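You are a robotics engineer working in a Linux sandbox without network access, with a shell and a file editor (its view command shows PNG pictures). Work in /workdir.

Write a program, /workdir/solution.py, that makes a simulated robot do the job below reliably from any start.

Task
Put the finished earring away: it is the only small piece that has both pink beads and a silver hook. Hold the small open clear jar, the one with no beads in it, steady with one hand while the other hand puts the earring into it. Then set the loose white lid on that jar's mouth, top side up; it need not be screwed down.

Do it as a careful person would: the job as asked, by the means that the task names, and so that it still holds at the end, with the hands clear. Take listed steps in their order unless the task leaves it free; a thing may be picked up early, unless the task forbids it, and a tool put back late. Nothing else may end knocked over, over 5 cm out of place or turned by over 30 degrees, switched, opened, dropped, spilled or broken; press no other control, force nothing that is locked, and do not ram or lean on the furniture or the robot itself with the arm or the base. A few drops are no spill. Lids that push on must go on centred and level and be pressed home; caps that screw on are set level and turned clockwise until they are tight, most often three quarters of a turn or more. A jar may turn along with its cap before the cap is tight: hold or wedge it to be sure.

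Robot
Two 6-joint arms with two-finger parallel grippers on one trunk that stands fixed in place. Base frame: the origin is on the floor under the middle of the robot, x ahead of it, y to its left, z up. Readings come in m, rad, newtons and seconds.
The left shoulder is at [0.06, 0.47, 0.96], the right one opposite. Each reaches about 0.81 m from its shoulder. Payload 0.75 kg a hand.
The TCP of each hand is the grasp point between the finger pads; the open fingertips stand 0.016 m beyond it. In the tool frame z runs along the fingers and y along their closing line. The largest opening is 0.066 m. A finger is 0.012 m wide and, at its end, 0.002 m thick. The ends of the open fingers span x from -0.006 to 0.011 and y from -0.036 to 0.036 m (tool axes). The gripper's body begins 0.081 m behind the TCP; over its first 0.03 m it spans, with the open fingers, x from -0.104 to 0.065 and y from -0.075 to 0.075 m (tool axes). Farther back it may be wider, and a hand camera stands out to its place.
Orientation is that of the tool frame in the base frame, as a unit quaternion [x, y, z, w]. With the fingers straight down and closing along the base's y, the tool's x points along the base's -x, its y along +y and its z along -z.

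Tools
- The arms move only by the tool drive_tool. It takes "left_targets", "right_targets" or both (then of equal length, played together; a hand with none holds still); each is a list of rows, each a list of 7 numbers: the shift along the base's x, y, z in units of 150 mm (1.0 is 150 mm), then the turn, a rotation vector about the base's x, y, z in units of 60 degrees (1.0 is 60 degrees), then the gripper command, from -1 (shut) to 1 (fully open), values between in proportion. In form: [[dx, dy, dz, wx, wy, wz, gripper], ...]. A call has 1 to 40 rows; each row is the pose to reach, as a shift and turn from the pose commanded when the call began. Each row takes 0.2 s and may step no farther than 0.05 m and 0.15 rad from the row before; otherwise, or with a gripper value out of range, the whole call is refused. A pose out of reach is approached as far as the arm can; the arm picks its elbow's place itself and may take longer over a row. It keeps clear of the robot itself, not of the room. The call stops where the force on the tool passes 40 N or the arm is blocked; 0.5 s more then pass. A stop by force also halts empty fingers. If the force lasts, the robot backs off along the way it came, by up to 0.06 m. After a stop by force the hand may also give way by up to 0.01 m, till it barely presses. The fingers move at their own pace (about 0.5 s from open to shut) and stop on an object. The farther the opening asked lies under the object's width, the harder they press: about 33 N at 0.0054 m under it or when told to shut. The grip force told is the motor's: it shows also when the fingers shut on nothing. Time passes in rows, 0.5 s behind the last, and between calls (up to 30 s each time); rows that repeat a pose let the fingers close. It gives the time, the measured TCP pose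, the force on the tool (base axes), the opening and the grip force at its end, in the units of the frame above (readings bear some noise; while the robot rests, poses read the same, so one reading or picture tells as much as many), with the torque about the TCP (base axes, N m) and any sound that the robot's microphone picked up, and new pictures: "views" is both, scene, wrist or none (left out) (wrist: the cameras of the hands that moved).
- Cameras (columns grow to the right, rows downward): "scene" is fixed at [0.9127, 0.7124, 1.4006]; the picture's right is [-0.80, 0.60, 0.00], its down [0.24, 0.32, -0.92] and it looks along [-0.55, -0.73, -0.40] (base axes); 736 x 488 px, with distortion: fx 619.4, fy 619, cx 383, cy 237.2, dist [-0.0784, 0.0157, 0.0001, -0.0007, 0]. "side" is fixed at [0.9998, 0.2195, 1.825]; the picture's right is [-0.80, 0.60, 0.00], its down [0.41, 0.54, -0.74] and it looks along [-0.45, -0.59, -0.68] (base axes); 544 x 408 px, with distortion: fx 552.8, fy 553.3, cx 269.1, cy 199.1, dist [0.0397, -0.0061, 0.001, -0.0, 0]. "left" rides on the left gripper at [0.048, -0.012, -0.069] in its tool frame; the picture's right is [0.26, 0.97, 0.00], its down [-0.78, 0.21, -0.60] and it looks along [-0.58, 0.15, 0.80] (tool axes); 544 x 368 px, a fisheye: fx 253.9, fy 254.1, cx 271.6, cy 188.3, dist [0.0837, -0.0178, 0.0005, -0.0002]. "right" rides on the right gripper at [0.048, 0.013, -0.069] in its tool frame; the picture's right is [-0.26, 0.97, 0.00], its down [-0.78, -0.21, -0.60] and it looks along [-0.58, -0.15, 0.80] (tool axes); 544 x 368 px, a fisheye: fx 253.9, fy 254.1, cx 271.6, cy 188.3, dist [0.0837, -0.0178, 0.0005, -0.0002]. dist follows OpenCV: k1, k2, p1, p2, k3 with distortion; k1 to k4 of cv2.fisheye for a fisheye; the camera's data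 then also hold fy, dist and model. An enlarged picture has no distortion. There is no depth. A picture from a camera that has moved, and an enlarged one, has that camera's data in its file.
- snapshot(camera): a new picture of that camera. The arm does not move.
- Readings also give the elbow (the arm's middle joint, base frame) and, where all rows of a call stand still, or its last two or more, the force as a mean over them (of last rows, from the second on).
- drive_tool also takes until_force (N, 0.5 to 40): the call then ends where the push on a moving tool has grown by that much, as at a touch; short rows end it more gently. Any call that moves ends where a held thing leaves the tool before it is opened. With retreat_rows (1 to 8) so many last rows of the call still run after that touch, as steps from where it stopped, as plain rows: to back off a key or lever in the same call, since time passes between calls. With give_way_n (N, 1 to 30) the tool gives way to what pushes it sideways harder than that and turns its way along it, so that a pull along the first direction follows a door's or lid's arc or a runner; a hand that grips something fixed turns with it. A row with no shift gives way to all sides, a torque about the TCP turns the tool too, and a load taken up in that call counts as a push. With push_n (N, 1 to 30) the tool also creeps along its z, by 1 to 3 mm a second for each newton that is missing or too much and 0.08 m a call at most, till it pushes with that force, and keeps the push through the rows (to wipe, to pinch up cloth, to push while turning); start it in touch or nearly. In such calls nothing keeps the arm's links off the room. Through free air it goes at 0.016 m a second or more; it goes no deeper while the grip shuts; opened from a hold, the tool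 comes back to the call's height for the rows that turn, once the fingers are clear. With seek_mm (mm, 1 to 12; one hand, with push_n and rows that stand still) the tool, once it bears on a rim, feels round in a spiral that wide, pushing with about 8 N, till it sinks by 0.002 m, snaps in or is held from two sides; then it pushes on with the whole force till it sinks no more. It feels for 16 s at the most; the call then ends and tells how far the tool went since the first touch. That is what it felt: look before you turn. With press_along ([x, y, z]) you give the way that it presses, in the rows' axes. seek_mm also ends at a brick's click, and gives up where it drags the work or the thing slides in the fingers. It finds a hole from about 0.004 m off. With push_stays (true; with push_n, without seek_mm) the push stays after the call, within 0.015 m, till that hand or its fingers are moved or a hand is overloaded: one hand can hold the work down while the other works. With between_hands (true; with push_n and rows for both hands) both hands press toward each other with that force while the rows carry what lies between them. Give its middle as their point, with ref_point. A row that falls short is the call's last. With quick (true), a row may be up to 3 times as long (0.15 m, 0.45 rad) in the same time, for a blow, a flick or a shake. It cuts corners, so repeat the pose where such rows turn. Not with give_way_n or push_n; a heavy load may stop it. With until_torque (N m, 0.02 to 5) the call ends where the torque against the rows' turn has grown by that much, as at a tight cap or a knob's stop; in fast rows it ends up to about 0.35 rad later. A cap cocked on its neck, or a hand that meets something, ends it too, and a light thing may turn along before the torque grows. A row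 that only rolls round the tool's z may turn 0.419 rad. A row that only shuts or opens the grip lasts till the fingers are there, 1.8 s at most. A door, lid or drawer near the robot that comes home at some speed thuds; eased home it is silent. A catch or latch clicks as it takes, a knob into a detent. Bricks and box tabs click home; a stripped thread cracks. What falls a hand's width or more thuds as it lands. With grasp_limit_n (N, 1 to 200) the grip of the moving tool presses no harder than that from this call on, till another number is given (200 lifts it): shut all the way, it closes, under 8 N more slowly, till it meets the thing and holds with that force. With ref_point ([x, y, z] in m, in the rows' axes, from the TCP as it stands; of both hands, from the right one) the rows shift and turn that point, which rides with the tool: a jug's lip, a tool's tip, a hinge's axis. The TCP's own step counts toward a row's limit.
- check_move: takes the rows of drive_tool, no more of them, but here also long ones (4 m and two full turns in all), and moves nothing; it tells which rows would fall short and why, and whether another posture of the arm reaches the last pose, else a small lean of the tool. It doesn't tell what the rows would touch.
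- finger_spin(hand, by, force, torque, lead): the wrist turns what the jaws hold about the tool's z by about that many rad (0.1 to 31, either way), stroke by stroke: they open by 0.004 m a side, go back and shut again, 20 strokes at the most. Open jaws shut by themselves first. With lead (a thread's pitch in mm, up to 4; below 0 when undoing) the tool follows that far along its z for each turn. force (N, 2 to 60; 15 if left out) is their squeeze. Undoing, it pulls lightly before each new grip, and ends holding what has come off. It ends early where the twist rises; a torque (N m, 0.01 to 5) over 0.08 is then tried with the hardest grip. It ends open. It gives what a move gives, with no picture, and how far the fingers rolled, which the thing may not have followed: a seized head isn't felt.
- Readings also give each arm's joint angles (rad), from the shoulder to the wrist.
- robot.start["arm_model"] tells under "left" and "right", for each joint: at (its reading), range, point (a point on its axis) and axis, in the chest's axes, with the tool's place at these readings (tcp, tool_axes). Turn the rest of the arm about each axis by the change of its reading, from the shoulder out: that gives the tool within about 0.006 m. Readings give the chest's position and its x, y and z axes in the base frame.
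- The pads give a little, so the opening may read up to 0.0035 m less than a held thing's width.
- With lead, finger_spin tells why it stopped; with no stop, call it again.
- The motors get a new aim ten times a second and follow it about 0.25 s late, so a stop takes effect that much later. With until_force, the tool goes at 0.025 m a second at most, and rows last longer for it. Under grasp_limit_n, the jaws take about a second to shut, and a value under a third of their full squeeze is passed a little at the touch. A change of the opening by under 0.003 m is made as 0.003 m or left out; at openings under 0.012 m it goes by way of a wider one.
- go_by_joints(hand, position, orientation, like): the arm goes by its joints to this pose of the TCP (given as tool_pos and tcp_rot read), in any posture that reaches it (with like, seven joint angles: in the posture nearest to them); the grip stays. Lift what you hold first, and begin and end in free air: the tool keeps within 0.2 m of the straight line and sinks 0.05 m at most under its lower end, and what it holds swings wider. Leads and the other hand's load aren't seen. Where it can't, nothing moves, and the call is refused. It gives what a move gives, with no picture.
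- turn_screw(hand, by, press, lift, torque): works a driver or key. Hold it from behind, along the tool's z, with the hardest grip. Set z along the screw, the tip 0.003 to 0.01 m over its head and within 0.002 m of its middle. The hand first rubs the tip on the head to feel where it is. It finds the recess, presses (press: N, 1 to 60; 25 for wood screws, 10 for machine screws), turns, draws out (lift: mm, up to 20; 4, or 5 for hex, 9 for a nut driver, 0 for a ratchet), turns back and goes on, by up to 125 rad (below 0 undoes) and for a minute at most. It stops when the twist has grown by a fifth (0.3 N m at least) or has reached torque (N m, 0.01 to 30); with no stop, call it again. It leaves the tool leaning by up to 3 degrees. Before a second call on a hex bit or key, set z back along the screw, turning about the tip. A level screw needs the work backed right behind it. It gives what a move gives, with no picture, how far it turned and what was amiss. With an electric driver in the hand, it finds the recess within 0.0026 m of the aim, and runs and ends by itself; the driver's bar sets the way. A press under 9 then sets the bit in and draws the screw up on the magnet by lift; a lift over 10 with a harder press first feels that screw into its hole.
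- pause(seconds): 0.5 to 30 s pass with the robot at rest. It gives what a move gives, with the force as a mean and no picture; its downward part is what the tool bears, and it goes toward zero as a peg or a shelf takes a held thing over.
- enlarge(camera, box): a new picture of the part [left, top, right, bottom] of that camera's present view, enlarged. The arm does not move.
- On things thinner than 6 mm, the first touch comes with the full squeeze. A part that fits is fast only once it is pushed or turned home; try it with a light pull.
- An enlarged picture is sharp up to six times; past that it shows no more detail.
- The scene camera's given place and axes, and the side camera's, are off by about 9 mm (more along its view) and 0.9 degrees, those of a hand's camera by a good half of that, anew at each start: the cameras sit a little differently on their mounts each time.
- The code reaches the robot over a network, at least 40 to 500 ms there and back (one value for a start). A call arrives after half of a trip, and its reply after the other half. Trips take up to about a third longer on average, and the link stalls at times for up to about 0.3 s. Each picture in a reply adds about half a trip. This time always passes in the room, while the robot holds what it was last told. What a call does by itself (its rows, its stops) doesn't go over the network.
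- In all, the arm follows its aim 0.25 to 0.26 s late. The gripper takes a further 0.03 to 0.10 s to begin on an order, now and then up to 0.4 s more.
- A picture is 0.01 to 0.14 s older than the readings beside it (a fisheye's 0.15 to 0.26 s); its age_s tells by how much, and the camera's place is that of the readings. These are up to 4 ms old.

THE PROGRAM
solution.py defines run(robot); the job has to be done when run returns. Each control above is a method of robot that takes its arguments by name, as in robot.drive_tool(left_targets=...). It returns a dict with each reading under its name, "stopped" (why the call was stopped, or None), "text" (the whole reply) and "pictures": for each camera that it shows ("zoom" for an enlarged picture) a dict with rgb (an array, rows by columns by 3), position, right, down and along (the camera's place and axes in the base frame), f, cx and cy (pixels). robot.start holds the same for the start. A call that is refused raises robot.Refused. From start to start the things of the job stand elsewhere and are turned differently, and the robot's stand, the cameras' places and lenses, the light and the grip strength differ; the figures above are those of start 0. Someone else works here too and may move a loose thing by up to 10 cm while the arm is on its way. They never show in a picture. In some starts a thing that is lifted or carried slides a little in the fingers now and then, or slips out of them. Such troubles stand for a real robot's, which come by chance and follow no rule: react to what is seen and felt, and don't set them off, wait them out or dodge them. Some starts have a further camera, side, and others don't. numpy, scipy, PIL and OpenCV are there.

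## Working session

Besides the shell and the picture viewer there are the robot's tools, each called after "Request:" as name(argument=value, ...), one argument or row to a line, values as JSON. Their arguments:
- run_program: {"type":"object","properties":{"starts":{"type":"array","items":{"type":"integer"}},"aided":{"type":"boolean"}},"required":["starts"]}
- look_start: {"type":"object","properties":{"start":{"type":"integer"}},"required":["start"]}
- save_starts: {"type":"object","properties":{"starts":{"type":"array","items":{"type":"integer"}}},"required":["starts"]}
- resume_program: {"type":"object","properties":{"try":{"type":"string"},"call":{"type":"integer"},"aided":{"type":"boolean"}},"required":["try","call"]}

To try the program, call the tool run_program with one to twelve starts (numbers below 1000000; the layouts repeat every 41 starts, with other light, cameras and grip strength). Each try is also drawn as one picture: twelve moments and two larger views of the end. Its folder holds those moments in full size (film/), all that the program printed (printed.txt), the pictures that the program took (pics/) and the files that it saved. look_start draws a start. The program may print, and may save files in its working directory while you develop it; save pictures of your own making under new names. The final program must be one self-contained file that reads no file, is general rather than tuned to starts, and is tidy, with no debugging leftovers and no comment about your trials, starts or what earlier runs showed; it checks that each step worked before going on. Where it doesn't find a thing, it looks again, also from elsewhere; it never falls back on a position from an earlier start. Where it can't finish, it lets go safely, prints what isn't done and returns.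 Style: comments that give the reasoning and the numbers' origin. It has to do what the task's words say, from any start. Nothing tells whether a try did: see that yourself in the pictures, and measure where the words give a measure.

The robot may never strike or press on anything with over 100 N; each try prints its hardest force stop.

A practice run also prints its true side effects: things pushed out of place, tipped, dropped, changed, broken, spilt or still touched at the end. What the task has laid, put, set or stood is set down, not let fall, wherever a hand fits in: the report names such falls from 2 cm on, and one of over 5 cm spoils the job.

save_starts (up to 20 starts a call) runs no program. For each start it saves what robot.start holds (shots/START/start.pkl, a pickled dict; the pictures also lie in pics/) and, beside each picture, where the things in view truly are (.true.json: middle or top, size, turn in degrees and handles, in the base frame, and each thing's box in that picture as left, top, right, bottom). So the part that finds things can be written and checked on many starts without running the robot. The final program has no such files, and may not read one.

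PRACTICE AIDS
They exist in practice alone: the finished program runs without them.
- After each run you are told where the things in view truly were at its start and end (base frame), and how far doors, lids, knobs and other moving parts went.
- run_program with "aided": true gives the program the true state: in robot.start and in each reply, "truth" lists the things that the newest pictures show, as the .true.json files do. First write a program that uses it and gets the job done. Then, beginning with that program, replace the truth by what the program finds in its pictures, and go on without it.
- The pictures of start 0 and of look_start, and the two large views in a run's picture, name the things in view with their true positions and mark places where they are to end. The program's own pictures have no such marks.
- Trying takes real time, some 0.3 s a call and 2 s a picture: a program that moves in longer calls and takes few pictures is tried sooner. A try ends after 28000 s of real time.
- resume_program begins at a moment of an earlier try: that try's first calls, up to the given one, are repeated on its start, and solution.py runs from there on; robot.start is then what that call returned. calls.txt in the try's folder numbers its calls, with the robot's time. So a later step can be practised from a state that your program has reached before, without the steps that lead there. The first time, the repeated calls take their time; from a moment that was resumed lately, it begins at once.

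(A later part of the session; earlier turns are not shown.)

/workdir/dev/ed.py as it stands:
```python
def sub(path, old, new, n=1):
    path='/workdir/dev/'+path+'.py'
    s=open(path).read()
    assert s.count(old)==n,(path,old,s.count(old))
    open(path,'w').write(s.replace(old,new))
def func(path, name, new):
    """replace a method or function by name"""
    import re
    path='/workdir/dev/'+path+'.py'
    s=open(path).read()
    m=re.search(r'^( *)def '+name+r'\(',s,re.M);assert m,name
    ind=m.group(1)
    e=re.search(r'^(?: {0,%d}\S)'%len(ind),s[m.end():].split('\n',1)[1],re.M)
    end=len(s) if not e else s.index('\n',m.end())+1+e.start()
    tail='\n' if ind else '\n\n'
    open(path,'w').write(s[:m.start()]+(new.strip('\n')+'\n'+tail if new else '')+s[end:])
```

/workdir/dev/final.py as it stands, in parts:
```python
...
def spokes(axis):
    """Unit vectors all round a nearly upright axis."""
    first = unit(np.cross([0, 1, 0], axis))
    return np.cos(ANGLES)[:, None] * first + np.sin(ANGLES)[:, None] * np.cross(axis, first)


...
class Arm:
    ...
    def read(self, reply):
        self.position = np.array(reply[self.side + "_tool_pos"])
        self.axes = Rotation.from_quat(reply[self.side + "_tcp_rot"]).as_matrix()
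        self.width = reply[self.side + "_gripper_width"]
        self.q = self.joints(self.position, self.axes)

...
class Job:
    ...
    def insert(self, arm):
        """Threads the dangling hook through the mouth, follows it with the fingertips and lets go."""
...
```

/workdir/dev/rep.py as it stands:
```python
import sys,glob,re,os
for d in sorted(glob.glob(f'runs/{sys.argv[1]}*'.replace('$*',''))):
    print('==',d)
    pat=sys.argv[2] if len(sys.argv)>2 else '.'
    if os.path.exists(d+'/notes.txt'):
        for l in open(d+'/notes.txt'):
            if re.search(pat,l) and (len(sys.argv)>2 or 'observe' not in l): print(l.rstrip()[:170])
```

```bash
cd /workdir && python dev/rep.py 052 'true lid|!!|seat at|best_fit <check|holds_fast|find_ring_under <|take|close_fit <lid_h| x '; echo full > dev/mode
```

```text
== runs/052_start124
take left lid 0.044 ([-1.4 -0.   9.8] [-646.3  -11.9 -763. ] None)
   true lid-jar (rad,tan,z) [-0.1 -4.5 35. ] jar [ 401. -109.  789.]
 find_ring_under <under left -> [ 401.7 -106.9  805.3]
   before push true lid-jar (rad,tan,z) [-1.8 -3.6 32. ] jar [ 401. -109.  789.] dist 0.007
 seat at [ 394.6 -108.8  824.1] [ 26.5   2.1 999.6]
   true lid-jar (rad,tan,z) [-1.8 -3.6 32. ] jar [ 401. -109.  789.]
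 best_fit <check_lid lid -> ([ 396.  -106.4  826.5] [-209.2   -0.7  977.9] 0.814 1.0)
 x close_jar Trouble('the lid is not seated')
!! retreat the lid is not seated
take right lid 0.044 ([-0.5 -0.   8.7] [-479.3  115.4 -870. ] None)
 close_fit <lid_holds_fast jar -> ([ 400.9 -116.   802.2] [ 22.   37.5 999.1] 0.881 1.0)
 lid_holds_fast <close_jar right -> False
   true lid-jar (rad,tan,z) [-1.8 -2.4 34. ] jar [ 391. -104.  789.]
 find_ring_under <under right -> [ 390.9 -103.4  808. ]
   before push true lid-jar (rad,tan,z) [-1.2 -1.6 32. ] jar [ 391. -104.  789.] dist 0.007
 seat at [ 387.2 -104.1  825.1] [ 17.8  -2.9 999.8]
   true lid-jar (rad,tan,z) [ 0.  0. 29.] jar [ 389. -103.  789.]
 best_fit <check_lid lid -> ([ 389.  -103.5  824.5] [ 14.    1.7 999.9] 0.825 1.0)
== runs/052_start126
take right lid 0.044 ([0.6 0.  6.4] [-507.8    5.6 -861.5] None)
   true lid-jar (rad,tan,z) [-1.2  2.9 36. ] jar [442. -79. 789.]
 find_ring_under <under right -> [436.2 -73.9 809.3]
   before push true lid-jar (rad,tan,z) [ 0.  0. 29.] jar [441. -78. 789.] dist -0.007
 seat at [430.9 -68.3 827.9] [ 31.3 -56.1 997.9]
   true lid-jar (rad,tan,z) [ 0.  0. 29.] jar [441. -78. 789.]
 best_fit <check_lid lid -> ([436.2 -71.4 826.9] [ 33.7 -64.2 997.4] 0.846 0.969)
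== runs/052_start17
take left lid 0.044 ([ 2.8 -0.   5. ] [-346.8   -1.3 -937.9] None)
   true lid-jar (rad,tan,z) [-1.4 -3.9 36. ] jar [385.  86. 789.]
 find_ring_under <under left -> None
   before push true lid-jar (rad,tan,z) [-1.1 -1.6 32. ] jar [385.  86. 789.] dist 0.007
 seat at [382.7  90.8 824.2] [ 19.2 -22.4 999.6]
   true lid-jar (rad,tan,z) [-1.1 -1.6 32. ] jar [385.  86. 789.]
 best_fit <check_lid lid -> ([384.9  93.2 826. ] [-198.9  -45.   979. ] 0.766 1.0)
== runs/052_start22
take left lid 0.044 ([-3.   0.  11.7] [-708.8   -6.9 -705.4] None)
   true lid-jar (rad,tan,z) [ 0.3 11.4 35. ] jar [475. -89. 789.]
 find_ring_under <under left -> [468.7 -90.3 789.6]
   before push true lid-jar (rad,tan,z) [-113.6   -8.1   -7. ] jar [475. -89. 789.] dist -0.007
 seat at [480.6 -79.7 809.3] [ -32.7 -119.4  992.3]
   true lid-jar (rad,tan,z) [-207.7  -40.1   -7. ] jar [475. -89. 789.]
 best_fit <check_lid lid -> ([479.4 -73.2 817.2] [ -18.1 -165.4  986.1] 0.447 0.891)
 x close_jar Trouble('the lid is not seated')
!! retreat the lid is not seated
 x measure_round Trouble('the lid is not where it was')
 x measure_round Trouble('the lid is not where it was')
 x confirm Trouble('the lid is not where it was')
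 x measure_round Trouble('the lid is not where it was')
 x confirm Trouble('the lid is not where it was')
 x measure_round Trouble('the lid is not where it was')
 x confirm Trouble('the lid is not where it was')
 x measure_round Trouble('the lid is not where it was')
 x confirm Trouble('the lid is not where it was')
 x measure_round Trouble('the lid is not where it was')
 x confirm Trouble('the lid is not where it was')
 x measure_round Trouble('the lid is not where it was')
 x confirm Trouble('the lid is not where it was')
 x measure_round Trouble('the lid is not where it was')
 x confirm Trouble('the lid is not where it was')
 x measure_round Trouble('the lid is not where it was')
 x confirm Trouble('the lid is not where it was')
 x measure_round Trouble('the lid is not where it was')
 x confirm Trouble('the lid is not where it was')
 x measure_round Trouble('the lid is not where it was')
 x confirm Trouble('the lid is not where it was')
 x measure_round Trouble('the lid is not where it was')
 x confirm Trouble('the lid is not where it was')
 x measure_round Trouble('the lid is not where it was')
 x confirm Trouble('the lid is not where it was')
 x close_jar NotFound('the lid was not found')
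!! retreat the lid was not found
 x measure_round Trouble('the lid is not where it was')
 x measure_round Trouble('the lid is not where it was')
 x confirm Trouble('the lid is not where it was')
 x measure_round Trouble('the lid is not where it was')
 x confirm Trouble('the lid is not where it was')
 x measure_round Trouble('the lid is not where it was')
 x confirm Trouble('the lid is not where it was')
 x measure_round Trouble('the lid is not where it was')
 x confirm Trouble('the lid is not where it was')
 x measure_round Trouble('the lid is not where it was')
 x confirm Trouble('the lid is not where it was')
 x measure_round Trouble('the lid is not where it was')
 x confirm Trouble('the lid is not where it was')
 x measure_round Trouble('the lid is not where it was')
 x confirm Trouble('the lid is not where it was')
 x measure_round Trouble('the lid is not where it was')
 x confirm Trouble('the lid is not where it was')
 x measure_round Trouble('the lid is not where it was')
 x confirm Trouble('the lid is not where it was')
 x measure_round Trouble('the lid is not where it was')
 x confirm Trouble('the lid is not where it was')
 x measure_round Trouble('the lid is not where it was')
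 x confirm Trouble('the lid is not where it was')
 x measure_round Trouble('the lid is not where it was')
 x confirm Trouble('the lid is not where it was')
 x measure_round Trouble('the lid is not where it was')
 x confirm Trouble('the lid is not where it was')
 x measure_round Trouble('the lid is not where it was')
 x confirm Trouble('the lid is not where it was')
 x measure_round Trouble('the lid is not where it was')
 x confirm Trouble('the lid is not where it was')
 x measure_round Trouble('the lid is not where it was')
 x confirm Trouble('the lid is not where it was')
 x close_jar NotFound('the lid was not found')
!! retreat the lid was not found
```

```bash
cd /workdir && cat > /tmp/e2.py <<'EOF'
import sys; sys.path.insert(0,'/workdir/dev')
from ed import sub, func
sub('final','''        """Judges by the lid's height: with one edge on the neck's rim, its middle lies 3 mm too high or more."""''',
'''        """Judges by the lid's highest edge, which stands 6 mm too high if it has lodged on the neck's rim."""''')
sub('final','''        if fit.quality < 0.5 or (fit.centre - seat) @ upright > 2.2 * MM:
''','''        highest = ((fit.centre + 21 * MM * spokes(fit.axis) - seat) @ upright).max()
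        if fit.quality < 0.5 or highest > 4.5 * MM:
''')
EOF
python /tmp/e2.py; grep -n "set_lid\|align_lid" runs/052_start22/drive.txt | cut -c1-200; grep -n "in hand\|measure_round <align" runs/052_start22/notes.txt | head; echo;  grep -n "set_lid\|align_lid" runs/049_start22/drive.txt | cut -c1-200; grep -n "in hand\|measure_round <align" runs/049_start22/notes.txt | head
```

```text
21:78.4 l swing/travel/set_lid/close_jar [460.2 -36.8 906.2] aim [ 4 -3 11] q [-0.83  0.72  1.12 -0.55  0.45  0.35] F [4.2, -4.8, -0.2] [-1.5, 1.1, 0.9] w 0.0436 
22:82.8 l line/place/align_lid/set_lid [465.1 -86.1 857.8] aim [ 4 -5 13] q [-0.91  0.49  0.83 -0.25  0.49  0.08] F [-3.2, 5.2, -3.3] [-0.1, -0.6, 2.0] w 0.0436 
23:84.5 l line/place/align_lid/set_lid [469.5 -84.5 858. ] aim [ 3 -5 13] q [-0.9   0.48  0.82 -0.22  0.51  0.06] F [-9.2, 12.0, -1.3] [-0.6, 0.7, 0.8] w 0.0436 
24:88.8 l line/place/set_lid/close_jar [472.7 -78.4 825.8] aim [ 5 -5 13] q [-0.89  0.44  0.85 -0.29  0.43  0.15] F [-5.8, 4.3, -1.6] [-1.3, 0.1, 0.8] w 0.0436 
25:90.3 l nudge/set_lid/close_jar [475.2 -78.1 824. ] aim [ 3 -4  9] q [-0.89  0.44  0.88 -0.34  0.38  0.2 ] F [1.1, 0.2, -0.7] [-1.0, -0.8, 1.2] w 0.0436 
26:92.1 l nudge/set_lid/close_jar [473.9 -77.3 821.7] aim [ 4 -5 10] q [-0.89  0.45  0.89 -0.35  0.37  0.21] F [-0.1, 1.4, 0.6] [-1.3, -0.9, 0.4] w 0.0436 
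27:93.6 l nudge/set_lid/close_jar [473.1 -77.7 819.9] aim [ 5 -5 11] q [-0.89  0.45  0.9  -0.39  0.35  0.25] F [-2.2, 2.1, -0.3] [-0.9, 0.2, 0.3] w 0.0436 
28:95.9 l sweep/sweep/set_lid/close_jar [473.3 -77.4 819.9] aim [ 4 -5 11] q [-0.89  0.45  0.91 -0.38  0.35  0.25] F [9.2, -8.6, -1.1] [-0.9, -0.3, 0.6] w 0.0436 
29:100.1 l grip/release/set_lid/close_jar [472.7 -77.9 820. ] aim [ 4 -5 11] q [-0.89  0.45  0.91 -0.39  0.35  0.25] F [-1.3, -0.1, -0.6] [-0.3, -0.6, -0.4] w 0.0516 
30:102.2 l grip/set_lid/close_jar [472.6 -77.8 820. ] aim [ 4 -5 11] q [-0.89  0.45  0.91 -0.39  0.35  0.25] F [7.6, -7.1, -1.5] [-0.4, -1.1, 0.1] w 0.0596 
15: in hand ([-2.4  0.1 10.8] [-705.    -2.4 -709.2] None)
17: measure_round <align_lid left jar -> ([465.  -82.9 787.4] [ -27.9 -103.4  994.3] 0.877 0.983)
18: in hand ([-2.4  0.2 10.8] [-705.4   -0.5 -708.8] None)
20: measure_round <align_lid left jar -> ([474.9 -82.5 791.1] [ -32.7 -119.4  992.3] 0.913 0.983)

21:79.7 l swing/travel/set_lid/close_jar [423.1 -61.3 909.9] aim [ 3 -3  9] q [-1.06  0.72  1.13  0.67  0.47 -0.6 ] F [1.2, -3.4, -1.1] [-0.7, 0.3, -1.2] w 0.0436 
22:84.3 l line/place/align_lid/set_lid [456.8 -93.  860.1] aim [ 3 -4 13] q [-1.07  0.45  0.78  0.71  0.62 -0.51] F [-2.8, 3.8, -1.7] [-0.7, 0.9, 0.0] w 0.0436 
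23:86.1 l line/place/align_lid/set_lid [460.  -95.2 865.5] aim [ 3 -4 13] q [-1.07  0.45  0.77  0.73  0.62 -0.52] F [-1.4, 2.1, -2.6] [-0.4, 0.5, 0.5] w 0.0436 
24:90.4 l line/place/set_lid/close_jar [475.2 -83.1 837.2] aim [ 2 -6 12] q [-1.03  0.41  0.8   0.78  0.55 -0.56] F [-5.4, 10.6, -0.1] [-0.6, 0.6, 0.1] w 0.0436 
25:92.3 l line/place/set_lid/close_jar [472.3 -85.2 835.6] aim [ 4 -5 14] q [-1.04  0.41  0.79  0.78  0.56 -0.56] F [-0.6, 1.1, -1.1] [-0.8, 0.1, 0.6] w 0.0436 
26:93.9 l nudge/set_lid/close_jar [474.6 -85.4 833.5] aim [ 2 -5 11] q [-1.04  0.41  0.82  0.84  0.51 -0.64] F [0.7, -1.4, -0.4] [-0.9, 0.0, -0.1] w 0.0436 
27:95.4 l nudge/set_lid/close_jar [473.2 -85.8 831.6] aim [ 3 -5 13] q [-1.04  0.41  0.83  0.85  0.51 -0.65] F [2.1, -7.0, -1.5] [0.2, -0.2, -0.3] w 0.0436 
28:97.8 l sweep/sweep/set_lid/close_jar [477.  -82.8 831.5] aim [ 3 -5 13] q [-1.03  0.41  0.83  0.85  0.5  -0.64] F [-2.2, 5.0, -1.3] [-0.9, 0.5, 0.3] w 0.0436 
29:102.4 l grip/release/set_lid/close_jar [477. -83. 832.] aim [ 3 -5 12] q [-1.03  0.41  0.83  0.85  0.51 -0.64] F [2.6, -3.3, -0.4] [-0.7, 0.2, 0.1] w 0.0516 
30:105.1 l sweep/sweep/set_lid/close_jar [481.9 -79.5 832.3] aim [ 3 -5 12] q [-1.02  0.41  0.83  0.85  0.51 -0.65] F [-3.5, 6.2, -1.8] [0.0, 0.5, -0.5] w 0.0516 
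31:106.8 l grip/set_lid/close_jar [481.8 -79.4 832.3] aim [ 3 -5 12] q [-1.02  0.41  0.83  0.85  0.5  -0.65] F [3.4, -3.7, -1.3] [-0.6, 0.2, 0.0] w 0.0596 
15: in hand ([-0.4  0.   8.9] [-709.4    0.3 -704.8] None)
17: measure_round <align_lid left jar -> ([492.3 -72.9 802.3] [ -63.1 -132.9  989.1] 0.9 1.0)
18: in hand ([-0.7  0.3  9.4] [-707.6    1.7 -706.6] None)
20: measure_round <align_lid left jar -> ([490.7 -77.3 806.1] [ -63.7 -136.3  988.6] 0.905 0.939)
```

```bash
cd /workdir && cp dev/final.py solution.py && cat > dev/tally.py <<'EOF'
import sys,glob,os
for d in sorted(glob.glob(f'runs/{sys.argv[1]}*')):
    print(d, open(d+'/printed.txt').read().strip().replace('\n',' | ')[:300] if os.path.exists(d+'/printed.txt') else '')
EOF
ls runs/052_start17
```

```text
calls.txt
drive.txt
film
film.png
notes.txt
pics
printed.txt
rec.pkl
solution.py
```

Request:
run_program(
  starts=[256,257,258,259,260,261,262,263,264,265],
)

```text
start 256: the program ran to its end; ended at 259 s after 127 calls; force stops 0; side effects: none; picture: runs/053_start256/film.png
truly, at the start (base frame, m): spare bead jar middle [0.451, -0.116, 0.789], turned -101.0 degrees; bead earring middle [0.524, -0.203, 0.761], turned -52.0 degrees; jar lid middle [0.48, 0.12, 0.766], turned -90.0 degrees; bead drop middle [0.513, -0.215, 0.763], turned to -60.6 degrees (shut -125.0, open 125.0); round-nose pliers handle middle [0.582, -0.105, 0.766], turned to -0.0 degrees (shut 0.0, open 15.0); round-nose pliers middle [0.607, -0.102, 0.766], turned -90.0 degrees
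truly, at the end (base frame, m): spare bead jar middle [0.363, -0.011, 0.789], turned -105.0 degrees; bead earring middle [0.358, -0.014, 0.765], turned 117.0 degrees; jar lid middle [0.363, -0.011, 0.818], turned -108.0 degrees; kitchen scale tare button middle [0.574, 0.565, 0.779], slid to -0.0 (shut 0.0, open 0.002); sorting dish middle [0.63, 0.33, 0.772], turned -90.0 degrees; sponge middle [0.63, -0.53, 0.776]; brass bangle middle [0.67, -0.42, 0.762], turned -90.0 degrees; sorting dish middle [0.65, -0.25, 0.772], turned -90.0 degrees
truly, parts that move: bead drop turns from -125 (shut) to 125 (open) degrees: -60.6 at the start, -118.1 to -12.9 on the way, -118.1 at the end; round-nose pliers handle turns from 0 (shut) to 15 (open) degrees: -0 at the start, -0 to -0 on the way, -0 at the end; flat-nose pliers handle turns from 0 (shut) to 24 (open) degrees: -0 at the start, -0 to -0 on the way, -0 at the end; kitchen scale tare button slides from 0 (shut) to 2 (open) mm: -0 at the start, -0 to -0 on the way, -0 at the end; pin end turns from 0 (shut) to 85 (open) degrees: -0 at the start, -0 to -0 on the way, -0 at the end; pin end turns from 0 (shut) to 85 (open) degrees: -0 at the start, -0 to -0 on the way, -0 at the end; pin end turns from 0 (shut) to 85 (open) degrees: -0 at the start, -0 to -0 on the way, -0 at the end; pin end turns from 0 (shut) to 85 (open) degrees: -0 at the start, -0 to -0 on the way, -0 at the end
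stow_earring: the jar is not where it was

start 257: the program ran to its end; ended at 278 s after 118 calls; force stops 0; side effects: none; picture: runs/053_start257/film.png
truly, at the start (base frame, m): spare bead jar middle [0.315, 0.05, 0.789], turned 26.0 degrees; jar lid middle [0.38, 0.12, 0.766], turned -90.0 degrees; bead drop middle [0.354, -0.077, 0.763], turned to -60.6 degrees (shut -125.0, open 125.0); round-nose pliers handle middle [0.482, -0.105, 0.766], turned to -0.0 degrees (shut 0.0, open 15.0); round-nose pliers middle [0.507, -0.102, 0.766], turned -90.0 degrees; ear hook middle [0.571, 0.019, 0.761], turned 9.0 degrees; ear hook middle [0.57, 0.019, 0.761], turned -166.0 degrees; ear hook middle [0.57, 0.045, 0.761], turned -92.0 degrees; ear hook middle [0.571, 0.05, 0.761], turned -5.0 degrees; sorting dish middle [0.55, -0.25, 0.772], turned -90.0 degrees; ear hook middle [0.555, 0.076, 0.761], turned -29.0 degrees; bead link middle [0.572, 0.063, 0.763], turned 66.0 degrees; bead link middle [0.636, 0.086, 0.763], turned 51.0 degrees; flat-nose pliers handle middle [0.684, -0.025, 0.764], turned to -0.0 degrees (shut 0.0, open 24.0); flat-nose pliers middle [0.689, -0.064, 0.765], turned -90.0 degrees; heart charm middle [0.703, -0.122, 0.77], turned 25.0 degrees
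truly, at the end (base frame, m): spare bead jar middle [0.268, 0.074, 0.789], turned 28.0 degrees; bead earring middle [0.262, 0.077, 0.776], turned 135.0 degrees; jar lid middle [0.268, 0.074, 0.818], turned -71.0 degrees; sorting dish middle [0.53, 0.33, 0.772], turned -90.0 degrees; sponge middle [0.53, -0.53, 0.776]; brass bangle middle [0.57, -0.42, 0.762], turned -90.0 degrees; sorting dish middle [0.55, -0.25, 0.772], turned -90.0 degrees; sorting dish middle [0.61, 0.42, 0.772], turned -90.0 degrees; steel bangle middle [0.6, -0.335, 0.762], turned -90.0 degrees; bead drop middle [0.259, 0.088, 0.782], turned to -125.0 degrees (shut -125.0, open 125.0); kitchen scale middle [0.56, 0.62, 0.769], turned -90.0 degrees; round-nose pliers handle middle [0.482, -0.105, 0.766], turned to -0.0 degrees (shut 0.0, open 15.0); water jug middle [0.58, -0.675, 0.832], turned -70.0 degrees; round-nose pliers middle [0.507, -0.102, 0.766], turned -90.0 degrees
truly, parts that move: bead drop turns from -125 (shut) to 125 (open) degrees: -60.6 at the start, -125 to -10.3 on the way, -125 at the end; round-nose pliers handle turns from 0 (shut) to 15 (open) degrees: -0 at the start, -0 to -0 on the way, -0 at the end; flat-nose pliers handle turns from 0 (shut) to 24 (open) degrees: -0 at the start, -0 to -0 on the way, -0 at the end; hook eye turns from 0 (shut) to 70 (open) degrees: -0 at the start, -0 to -0 on the way, -0 at the end; hook eye turns from 0 (shut) to 70 (open) degrees: -0 at the start, -0 to -0 on the way, -0 at the end; hook eye turns from 0 (shut) to 70 (open) degrees: -0 at the start, -0 to -0 on the way, -0 at the end; hook eye turns from 0 (shut) to 70 (open) degrees: -0 at the start, -0 to -0 on the way, -0 at the end; hook eye turns from 0 (shut) to 70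 (open) degrees: -0 at the start, -0 to -0 on the way, -0 at the end
stow_earring: the left hand was stopped: left hand out of reach, approached as far as the arm can

start 258: the program ran to its end; ended at 213 s after 97 calls; force stops 0; side effects: none; picture: runs/053_start258/film.png
truly, at the start (base frame, m): spare bead jar middle [0.354, 0.037, 0.789], turned 52.0 degrees; bead earring middle [0.332, -0.059, 0.761], turned 173.0 degrees; jar lid middle [0.38, 0.12, 0.766], turned -90.0 degrees; bead drop middle [0.331, -0.043, 0.763], turned to -60.6 degrees (shut -125.0, open 125.0); sorting dish middle [0.53, 0.33, 0.772], turned -90.0 degrees; bead link middle [0.572, 0.063, 0.763], turned 66.0 degrees; ear hook middle [0.57, 0.045, 0.761], turned -92.0 degrees; ear hook middle [0.571, 0.019, 0.761], turned 9.0 degrees; ear hook middle [0.57, 0.019, 0.761], turned -166.0 degrees; bead link middle [0.628, 0.109, 0.763], turned 145.0 degrees; bead link middle [0.631, 0.095, 0.763], turned 101.0 degrees; round-nose pliers handle middle [0.482, -0.105, 0.766], turned to -0.0 degrees (shut 0.0, open 15.0); bead link middle [0.636, 0.086, 0.763], turned 51.0 degrees; bead link middle [0.643, 0.095, 0.764], turned 117.0 degrees; bead link middle [0.645, 0.088, 0.763], turned 171.0 degrees; round-nose pliers middle [0.507, -0.102, 0.766], turned -90.0 degrees
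truly, at the end (base frame, m): spare bead jar middle [0.363, 0.041, 0.789], turned 50.0 degrees; bead earring middle [0.36, 0.035, 0.765], turned 95.0 degrees; jar lid middle [0.363, 0.041, 0.818], turned -63.0 degrees; sorting dish middle [0.53, 0.33, 0.772], turned -90.0 degrees; kitchen scale tare button middle [0.474, 0.565, 0.779], slid to -0.0 (shut 0.0, open 0.002); sponge middle [0.53, -0.53, 0.776]; brass bangle middle [0.57, -0.42, 0.762], turned -90.0 degrees; sorting dish middle [0.55, -0.25, 0.772], turned -90.0 degrees; sorting dish middle [0.61, 0.42, 0.772], turned -90.0 degrees; steel bangle middle [0.6, -0.335, 0.762], turned -90.0 degrees; kitchen scale middle [0.56, 0.62, 0.769], turned -90.0 degrees; round-nose pliers handle middle [0.482, -0.105, 0.766], turned to -0.0 degrees (shut 0.0, open 15.0); water jug middle [0.58, -0.675, 0.832], turned -70.0 degrees; round-nose pliers middle [0.507, -0.102, 0.766], turned -90.0 degrees; bead drop middle [0.352, 0.033, 0.767], turned to -125.0 degrees (shut -125.0, open 125.0)
truly, parts that move: bead drop turns from -125 (shut) to 125 (open) degrees: -60.6 at the start, -125 to -14.6 on the way, -125 at the end; round-nose pliers handle turns from 0 (shut) to 15 (open) degrees: -0 at the start, -0 to -0 on the way, -0 at the end; flat-nose pliers handle turns from 0 (shut) to 24 (open) degrees: -0 at the start, -0 to -0 on the way, -0 at the end; hook eye turns from 0 (shut) to 70 (open) degrees: -0 at the start, -0 to -0 on the way, -0 at the end; hook eye turns from 0 (shut) to 70 (open) degrees: -0 at the start, -0 to -0 on the way, -0 at the end; pin end turns from 0 (shut) to 85 (open) degrees: -0 at the start, -0 to -0 on the way, -0 at the end; pin end turns from 0 (shut) to 85 (open) degrees: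 0 at the start, 0 to 0 on the way, 0 at the end; kitchen scale tare button slides from 0 (shut) to 2 (open) mm: -0 at the start, -0 to -0 on the way, -0 at the end

start 259: the program ran to its end; ended at 186 s after 97 calls; force stops 0; side effects: none; picture: runs/053_start259/film.png
truly, at the start (base frame, m): spare bead jar middle [0.418, -0.059, 0.789], turned 63.0 degrees; bead earring middle [0.434, -0.178, 0.761], turned 148.0 degrees; jar lid middle [0.43, 0.17, 0.766], turned -90.0 degrees; bead drop middle [0.44, -0.163, 0.763], turned to -60.6 degrees (shut -125.0, open 125.0); round-nose pliers handle middle [0.532, -0.055, 0.766], turned to -0.0 degrees (shut 0.0, open 15.0); round-nose pliers middle [0.557, -0.051, 0.766], turned -90.0 degrees; ear hook middle [0.605, 0.126, 0.761], turned -29.0 degrees; ear hook middle [0.621, 0.1, 0.761], turned -5.0 degrees; ear hook middle [0.621, 0.07, 0.761], turned 9.0 degrees; ear hook middle [0.62, 0.095, 0.761], turned -92.0 degrees; bead link middle [0.622, 0.113, 0.763], turned 66.0 degrees; sorting dish middle [0.6, -0.2, 0.772], turned -90.0 degrees; ear hook middle [0.62, 0.069, 0.761], turned -166.0 degrees; bead link middle [0.678, 0.159, 0.763], turned 145.0 degrees; bead link middle [0.681, 0.146, 0.763], turned 101.0 degrees; bead link middle [0.686, 0.136, 0.763], turned 51.0 degrees
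truly, at the end (base frame, m): spare bead jar middle [0.426, -0.055, 0.789], turned 61.0 degrees; bead earring middle [0.419, -0.055, 0.776], turned 135.0 degrees; jar lid middle [0.426, -0.055, 0.818], turned -73.0 degrees; sorting dish middle [0.58, 0.38, 0.772], turned -90.0 degrees; sponge middle [0.58, -0.48, 0.776]; brass bangle middle [0.62, -0.37, 0.762], turned -90.0 degrees; sorting dish middle [0.6, -0.2, 0.772], turned -90.0 degrees; bead drop middle [0.414, -0.045, 0.782], turned to -125.0 degrees (shut -125.0, open 125.0); steel bangle middle [0.65, -0.285, 0.762], turned -90.0 degrees; sorting dish middle [0.66, 0.47, 0.772], turned -90.0 degrees; water jug middle [0.63, -0.625, 0.832], turned -70.0 degrees
truly, parts that move: bead drop turns from -125 (shut) to 125 (open) degrees: -60.6 at the start, -125 to -11.7 on the way, -125 at the end; round-nose pliers handle turns from 0 (shut) to 15 (open) degrees: -0 at the start, -0 to -0 on the way, -0 at the end; flat-nose pliers handle turns from 0 (shut) to 24 (open) degrees: -0 at the start, -0 to -0 on the way, -0 at the end; kitchen scale tare button slides from 0 (shut) to 2 (open) mm: -0 at the start, -0 to -0 on the way, -0 at the end

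start 260: the program ran to its end; ended at 199 s after 102 calls; force stops 0; side effects: none; picture: runs/053_start260/film.png
truly, at the start (base frame, m): spare bead jar middle [0.427, -0.083, 0.789], turned 16.0 degrees; bead earring middle [0.379, -0.213, 0.761], turned 29.0 degrees; jar lid middle [0.43, 0.17, 0.766], turned -90.0 degrees; bead drop middle [0.389, -0.226, 0.763], turned to -60.6 degrees (shut -125.0, open 125.0); round-nose pliers handle middle [0.532, -0.055, 0.766], turned to -0.0 degrees (shut 0.0, open 15.0); sorting dish middle [0.6, -0.2, 0.772], turned -90.0 degrees; round-nose pliers middle [0.557, -0.052, 0.766], turned -90.0 degrees; ear hook middle [0.62, 0.095, 0.761], turned -92.0 degrees; bead link middle [0.622, 0.113, 0.763], turned 66.0 degrees; ear hook middle [0.62, 0.069, 0.761], turned -166.0 degrees; steel bangle middle [0.65, -0.285, 0.762], turned -90.0 degrees; brass bangle middle [0.62, -0.37, 0.762], turned -90.0 degrees; bead link middle [0.678, 0.159, 0.763], turned 145.0 degrees; bead link middle [0.681, 0.145, 0.763], turned 101.0 degrees; bead link middle [0.686, 0.136, 0.763], turned 51.0 degrees; sorting dish middle [0.58, 0.38, 0.772], turned -90.0 degrees
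truly, at the end (base frame, m): spare bead jar middle [0.437, -0.08, 0.789], turned 16.0 degrees; bead earring middle [0.432, -0.079, 0.765], turned 141.0 degrees; jar lid middle [0.437, -0.08, 0.818], turned -32.0 degrees; sorting dish middle [0.58, 0.38, 0.772], turned -90.0 degrees; sponge middle [0.58, -0.48, 0.776]; kitchen scale tare button middle [0.524, 0.615, 0.779], slid to -0.0 (shut 0.0, open 0.002); brass bangle middle [0.62, -0.37, 0.762], turned -90.0 degrees; bead drop middle [0.426, -0.088, 0.767], turned to -105.1 degrees (shut -125.0, open 125.0); sorting dish middle [0.6, -0.2, 0.772], turned -90.0 degrees; water jug middle [0.63, -0.625, 0.832], turned -70.0 degrees; steel bangle middle [0.65, -0.285, 0.762], turned -90.0 degrees; sorting dish middle [0.66, 0.47, 0.772], turned -90.0 degrees
truly, parts that move: bead drop turns from -125 (shut) to 125 (open) degrees: -60.6 at the start, -105.1 to -11.4 on the way, -105.1 at the end; round-nose pliers handle turns from 0 (shut) to 15 (open) degrees: -0 at the start, -0 to -0 on the way, -0 at the end; kitchen scale tare button slides from 0 (shut) to 2 (open) mm: -0 at the start, -0 to -0 on the way, -0 at the end; cleaner lid turns from 0 (shut) to 100 (open) degrees: -0 at the start, -0 to -0 on the way, -0 at the end; cleaner start key slides from 0 (shut) to 2 (open) mm: -0 at the start, -0 to -0 on the way, -0 at the end; cleaner time key slides from 0 (shut) to 2 (open) mm: -0 at the start, -0 to -0 on the way, -0 at the end; flat-nose pliers handle turns from 0 (shut) to 24 (open) degrees: -0 at the start, -0 to -0 on the way, -0 at the end

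start 261: the program ran to its end; ended at 208 s after 92 calls; force stops 0; side effects: none; picture: runs/053_start261/film.png
truly, at the start (base frame, m): spare bead jar middle [0.363, 0.063, 0.789], turned -114.0 degrees; bead earring middle [0.413, -0.094, 0.761], turned -89.0 degrees; jar lid middle [0.43, 0.12, 0.766], turned -90.0 degrees; bead drop middle [0.398, -0.097, 0.763], turned to -60.6 degrees (shut -125.0, open 125.0); round-nose pliers handle middle [0.532, -0.105, 0.766], turned to -0.0 degrees (shut 0.0, open 15.0); sorting dish middle [0.58, 0.33, 0.772], turned -90.0 degrees; round-nose pliers middle [0.557, -0.102, 0.766], turned -90.0 degrees; ear hook middle [0.593, 0.155, 0.761], turned -35.0 degrees; ear hook middle [0.621, 0.019, 0.761], turned 9.0 degrees; ear hook middle [0.62, 0.019, 0.761], turned -166.0 degrees; sorting dish middle [0.6, -0.25, 0.772], turned -90.0 degrees; sorting dish middle [0.66, 0.42, 0.772], turned -90.0 degrees; kitchen scale tare button middle [0.524, 0.565, 0.779], slid to -0.0 (shut 0.0, open 0.002)
truly, at the end (base frame, m): spare bead jar middle [0.357, 0.056, 0.789], turned -116.0 degrees; bead earring middle [0.355, 0.054, 0.765], turned 147.0 degrees; jar lid middle [0.357, 0.056, 0.818], turned -62.0 degrees; kitchen scale tare button middle [0.524, 0.565, 0.779], slid to -0.0 (shut 0.0, open 0.002); sorting dish middle [0.58, 0.33, 0.772], turned -90.0 degrees; sponge middle [0.58, -0.53, 0.776]; brass bangle middle [0.62, -0.42, 0.762], turned -90.0 degrees; sorting dish middle [0.6, -0.25, 0.772], turned -90.0 degrees; sorting dish middle [0.66, 0.42, 0.772], turned -90.0 degrees; steel bangle middle [0.65, -0.335, 0.762], turned -90.0 degrees; round-nose pliers handle middle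 [0.532, -0.105, 0.766], turned to -0.0 degrees (shut 0.0, open 15.0); bead drop middle [0.35, 0.045, 0.767], turned to -107.2 degrees (shut -125.0, open 125.0); ear hook middle [0.593, 0.155, 0.761], turned -35.0 degrees; kitchen scale middle [0.61, 0.62, 0.769], turned -90.0 degrees; round-nose pliers middle [0.557, -0.102, 0.766], turned -90.0 degrees
truly, parts that move: bead drop turns from -125 (shut) to 125 (open) degrees: -60.6 at the start, -107.2 to -8.1 on the way, -107.2 at the end; round-nose pliers handle turns from 0 (shut) to 15 (open) degrees: -0 at the start, -0 to -0 on the way, -0 at the end; kitchen scale tare button slides from 0 (shut) to 2 (open) mm: -0 at the start, -0 to -0 on the way, -0 at the end; flat-nose pliers handle turns from 0 (shut) to 24 (open) degrees: -0 at the start, -0 to -0 on the way, -0 at the end

start 262: the program ran to its end; ended at 189 s after 91 calls; force stops 0; side effects: none; picture: runs/053_start262/film.png
truly, at the start (base frame, m): spare bead jar middle [0.346, -0.075, 0.789], turned -111.0 degrees; bead earring middle [0.386, -0.166, 0.761], turned -41.0 degrees; jar lid middle [0.38, 0.12, 0.766], turned -90.0 degrees; bead drop middle [0.378, -0.18, 0.763], turned to -60.6 degrees (shut -125.0, open 125.0); round-nose pliers handle middle [0.482, -0.105, 0.766], turned to -0.0 degrees (shut 0.0, open 15.0); round-nose pliers middle [0.507, -0.101, 0.766], turned -90.0 degrees; ear hook middle [0.571, 0.02, 0.761], turned 9.0 degrees; ear hook middle [0.57, 0.019, 0.761], turned -166.0 degrees; sorting dish middle [0.55, -0.25, 0.772], turned -90.0 degrees
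truly, at the end (base frame, m): spare bead jar middle [0.34, -0.078, 0.789], turned -111.0 degrees; bead earring middle [0.334, -0.083, 0.765], turned 72.0 degrees; jar lid middle [0.34, -0.078, 0.818], turned -140.0 degrees; sorting dish middle [0.53, 0.33, 0.772], turned -90.0 degrees; kitchen scale tare button middle [0.474, 0.565, 0.779], slid to -0.0 (shut 0.0, open 0.002); sponge middle [0.53, -0.53, 0.776]; brass bangle middle [0.57, -0.42, 0.762], turned -90.0 degrees; sorting dish middle [0.55, -0.25, 0.772], turned -90.0 degrees; head pin middle [0.518, 0.214, 0.761], turned 160.0 degrees; steel bangle middle [0.6, -0.335, 0.762], turned -90.0 degrees; head pin middle [0.531, 0.214, 0.761], turned 174.0 degrees; sorting dish middle [0.61, 0.42, 0.772], turned -90.0 degrees; bead drop middle [0.326, -0.081, 0.767], turned to -125.0 degrees (shut -125.0, open 125.0); kitchen scale middle [0.56, 0.62, 0.769], turned -90.0 degrees; round-nose pliers handle middle [0.482, -0.105, 0.766], turned to -0.0 degrees (shut 0.0, open 15.0); water jug middle [0.58, -0.675, 0.832], turned -70.0 degrees
truly, parts that move: bead drop turns from -125 (shut) to 125 (open) degrees: -60.6 at the start, -125 to -11.5 on the way, -125 at the end; round-nose pliers handle turns from 0 (shut) to 15 (open) degrees: -0 at the start, -0 to -0 on the way, -0 at the end; flat-nose pliers handle turns from 0 (shut) to 24 (open) degrees: -0 at the start, -0 to -0 on the way, -0 at the end; kitchen scale tare button slides from 0 (shut) to 2 (open) mm: -0 at the start, -0 to -0 on the way, -0 at the end

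start 263: the program ran to its end; ended at 202 s after 96 calls; force stops 0; side effects: none; picture: runs/053_start263/film.png
truly, at the start (base frame, m): spare bead jar middle [0.385, 0.086, 0.789], turned -138.0 degrees; bead earring middle [0.436, -0.196, 0.761], turned 121.0 degrees; jar lid middle [0.43, 0.17, 0.766], turned -90.0 degrees; bead drop middle [0.449, -0.185, 0.763], turned to -60.6 degrees (shut -125.0, open 125.0); round-nose pliers handle middle [0.532, -0.055, 0.766], turned to -0.0 degrees (shut 0.0, open 15.0); round-nose pliers middle [0.557, -0.051, 0.766], turned -90.0 degrees; ear hook middle [0.605, 0.126, 0.761], turned -29.0 degrees; sorting dish middle [0.6, -0.2, 0.772], turned -90.0 degrees; ear hook middle [0.633, 0.187, 0.761], turned -151.0 degrees; bead link middle [0.622, 0.113, 0.763], turned 66.0 degrees; ear hook middle [0.637, 0.191, 0.761], turned -1.0 degrees; ear hook middle [0.621, 0.1, 0.761], turned -5.0 degrees; ear hook middle [0.62, 0.095, 0.761], turned -92.0 degrees; ear hook middle [0.621, 0.07, 0.761], turned 9.0 degrees; sorting dish middle [0.58, 0.38, 0.772], turned -90.0 degrees; ear hook middle [0.62, 0.069, 0.761], turned -166.0 degrees
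truly, at the end (base frame, m): spare bead jar middle [0.334, 0.111, 0.789], turned -140.0 degrees; bead earring middle [0.33, 0.106, 0.765], turned 99.0 degrees; jar lid middle [0.334, 0.111, 0.818], turned -73.0 degrees; sorting dish middle [0.58, 0.38, 0.772], turned -90.0 degrees; sponge middle [0.58, -0.48, 0.776]; bead drop middle [0.322, 0.104, 0.767], turned to -123.1 degrees (shut -125.0, open 125.0); brass bangle middle [0.62, -0.37, 0.762], turned -90.0 degrees; sorting dish middle [0.6, -0.2, 0.772], turned -90.0 degrees; sorting dish middle [0.66, 0.47, 0.772], turned -90.0 degrees; water jug middle [0.63, -0.625, 0.832], turned -70.0 degrees; steel bangle middle [0.65, -0.285, 0.762], turned -90.0 degrees; faceted bead middle [0.666, 0.284, 0.762], turned 24.0 degrees; ear hook middle [0.633, 0.187, 0.761], turned -151.0 degrees; ear hook middle [0.637, 0.191, 0.761], turned -1.0 degrees; faceted bead middle [0.678, 0.278, 0.762], turned 8.0 degrees; faceted bead middle [0.684, 0.299, 0.762], turned -137.0 degrees
truly, parts that move: bead drop turns from -125 (shut) to 125 (open) degrees: -60.6 at the start, -125 to -13.5 on the way, -123.1 at the end; round-nose pliers handle turns from 0 (shut) to 15 (open) degrees: -0 at the start, -0 to -0 on the way, -0 at the end

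start 264: the program ran to its end; ended at 183 s after 98 calls; force stops 0; side effects: none; picture: runs/053_start264/film.png
truly, at the start (base frame, m): spare bead jar middle [0.445, -0.055, 0.789], turned 141.0 degrees; bead earring middle [0.335, -0.188, 0.761], turned 98.0 degrees; jar lid middle [0.38, 0.07, 0.766], turned -90.0 degrees; bead drop middle [0.35, -0.183, 0.763], turned to -60.6 degrees (shut -125.0, open 125.0); ear hook middle [0.543, 0.105, 0.761], turned -35.0 degrees; ear hook middle [0.555, 0.026, 0.761], turned -29.0 degrees; ear hook middle [0.583, 0.087, 0.761], turned -151.0 degrees; ear hook middle [0.587, 0.091, 0.761], turned -1.0 degrees; bead link middle [0.572, 0.013, 0.763], turned 66.0 degrees; ear hook middle [0.571, 0.0, 0.761], turned -5.0 degrees; ear hook middle [0.57, -0.005, 0.761], turned -92.0 degrees; sorting dish middle [0.53, 0.28, 0.772], turned -90.0 degrees; round-nose pliers handle middle [0.482, -0.155, 0.766], turned to -0.0 degrees (shut 0.0, open 15.0); ear hook middle [0.571, -0.031, 0.761], turned 9.0 degrees; ear hook middle [0.57, -0.031, 0.761], turned -166.0 degrees; round-nose pliers middle [0.507, -0.152, 0.766], turned -90.0 degrees
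truly, at the end (base frame, m): spare bead jar middle [0.452, -0.061, 0.789], turned 140.0 degrees; bead earring middle [0.448, -0.065, 0.765], turned 103.0 degrees; jar lid middle [0.452, -0.061, 0.818], turned -98.0 degrees; sorting dish middle [0.53, 0.28, 0.772], turned -90.0 degrees; sorting dish middle [0.55, -0.3, 0.772], turned -90.0 degrees; brass bangle middle [0.57, -0.47, 0.762], turned -90.0 degrees; sponge middle [0.53, -0.58, 0.776]; steel bangle middle [0.6, -0.385, 0.762], turned -90.0 degrees; sorting dish middle [0.61, 0.37, 0.772], turned -90.0 degrees; round-nose pliers handle middle [0.482, -0.155, 0.766], turned to -0.0 degrees (shut 0.0, open 15.0); round-nose pliers middle [0.507, -0.152, 0.766], turned -90.0 degrees; head pin middle [0.526, 0.163, 0.761], turned 169.0 degrees; head pin middle [0.535, 0.166, 0.761], turned 178.0 degrees; head pin middle [0.543, 0.164, 0.761], turned -174.0 degrees; bead drop middle [0.441, -0.068, 0.767], turned to -123.4 degrees (shut -125.0, open 125.0); faceted bead middle [0.616, 0.184, 0.762], turned 24.0 degrees
truly, parts that move: bead drop turns from -125 (shut) to 125 (open) degrees: -60.6 at the start, -123.9 to -10.6 on the way, -123.4 at the end; round-nose pliers handle turns from 0 (shut) to 15 (open) degrees: -0 at the start, -0 to -0 on the way, -0 at the end; hook eye turns from 0 (shut) to 70 (open) degrees: -0 at the start, -0 to -0 on the way, -0 at the end; hook eye turns from 0 (shut) to 70 (open) degrees: -0 at the start, -0 to -0 on the way, -0 at the end; hook eye turns from 0 (shut) to 70 (open) degrees: -0 at the start, -0 to -0 on the way, -0 at the end; hook eye turns from 0 (shut) to 70 (open) degrees: -0 at the start, -0 to -0 on the way, -0 at the end; hook eye turns from 0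 (shut) to 70 (open) degrees: -0 at the start, -0 to -0 on the way, -0 at the end; hook eye turns from 0 (shut) to 70 (open) degrees: -0 at the start, -0 to -0 on the way, -0 at the end

start 265: the program ran to its end; ended at 219 s after 98 calls; force stops 0; side effects: none; picture: runs/053_start265/film.png
truly, at the start (base frame, m): spare bead jar middle [0.341, 0.013, 0.789], turned -134.0 degrees; bead earring middle [0.347, -0.058, 0.761], turned -136.0 degrees; jar lid middle [0.38, 0.12, 0.766], turned -90.0 degrees; bead drop middle [0.334, -0.049, 0.763], turned to -60.6 degrees (shut -125.0, open 125.0); round-nose pliers handle middle [0.482, -0.105, 0.766], turned to -0.0 degrees (shut 0.0, open 15.0); round-nose pliers middle [0.507, -0.102, 0.766], turned -90.0 degrees; bead link middle [0.572, 0.063, 0.763], turned 66.0 degrees; sorting dish middle [0.53, 0.33, 0.772], turned -90.0 degrees; sorting dish middle [0.55, -0.25, 0.772], turned -90.0 degrees; bead link middle [0.628, 0.109, 0.763], turned 145.0 degrees; bead link middle [0.631, 0.095, 0.763], turned 101.0 degrees; bead link middle [0.636, 0.086, 0.763], turned 51.0 degrees; bead link middle [0.643, 0.095, 0.764], turned 117.0 degrees; bead link middle [0.644, 0.104, 0.763], turned 134.0 degrees; flat-nose pliers handle middle [0.684, -0.025, 0.764], turned to -0.0 degrees (shut 0.0, open 24.0); steel bangle middle [0.6, -0.335, 0.762], turned -90.0 degrees
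truly, at the end (base frame, m): spare bead jar middle [0.414, -0.021, 0.789], turned -132.0 degrees; bead earring middle [0.408, -0.017, 0.765], turned -123.0 degrees; jar lid middle [0.414, -0.021, 0.818], turned -141.0 degrees; sorting dish middle [0.53, 0.33, 0.772], turned -90.0 degrees; sponge middle [0.53, -0.53, 0.776]; brass bangle middle [0.57, -0.42, 0.762], turned -90.0 degrees; sorting dish middle [0.55, -0.25, 0.772], turned -90.0 degrees; steel bangle middle [0.6, -0.335, 0.762], turned -90.0 degrees; sorting dish middle [0.61, 0.42, 0.772], turned -90.0 degrees; round-nose pliers handle middle [0.482, -0.105, 0.766], turned to -0.0 degrees (shut 0.0, open 15.0); kitchen scale middle [0.56, 0.62, 0.769], turned -90.0 degrees; round-nose pliers middle [0.507, -0.102, 0.766], turned -90.0 degrees; water jug middle [0.58, -0.675, 0.832], turned -70.0 degrees
truly, parts that move: bead drop turns from -125 (shut) to 125 (open) degrees: -60.6 at the start, -125 to -13.8 on the way, -125 at the end; round-nose pliers handle turns from 0 (shut) to 15 (open) degrees: -0 at the start, -0 to -0 on the way, -0 at the end; flat-nose pliers handle turns from 0 (shut) to 24 (open) degrees: -0 at the start, -0 to -0 on the way, -0 at the end; kitchen scale tare button slides from 0 (shut) to 2 (open) mm: -0 at the start, -0 to -0 on the way, -0 at the end
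```

View /workdir/runs/053_start257/film.png

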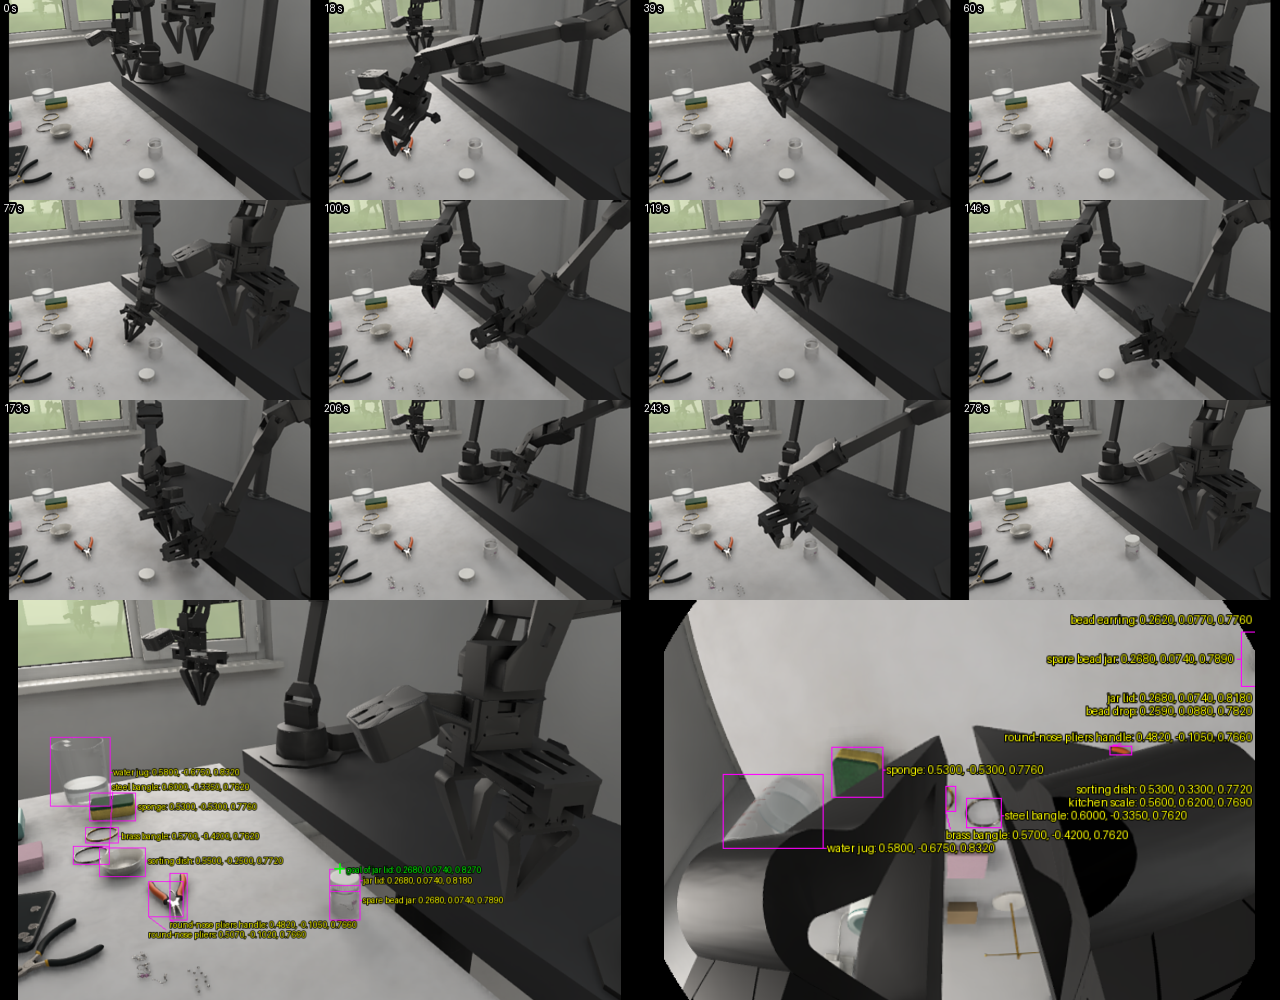

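```bash
cd /workdir && grep -n -i "reach\|stop" runs/053_start257/calls.txt | cut -c1-250 | head; sed -n 1,6p runs/053_start257/calls.txt | cut -c1-200; ls runs/053_start257/pics | wc -l
```

```text
1 6.4 s drive_tool
2 10.0 s drive_tool
3 10.4 s snapshot
4 12.0 s enlarge
5 15.7 s drive_tool
6 16.0 s snapshot
88
```

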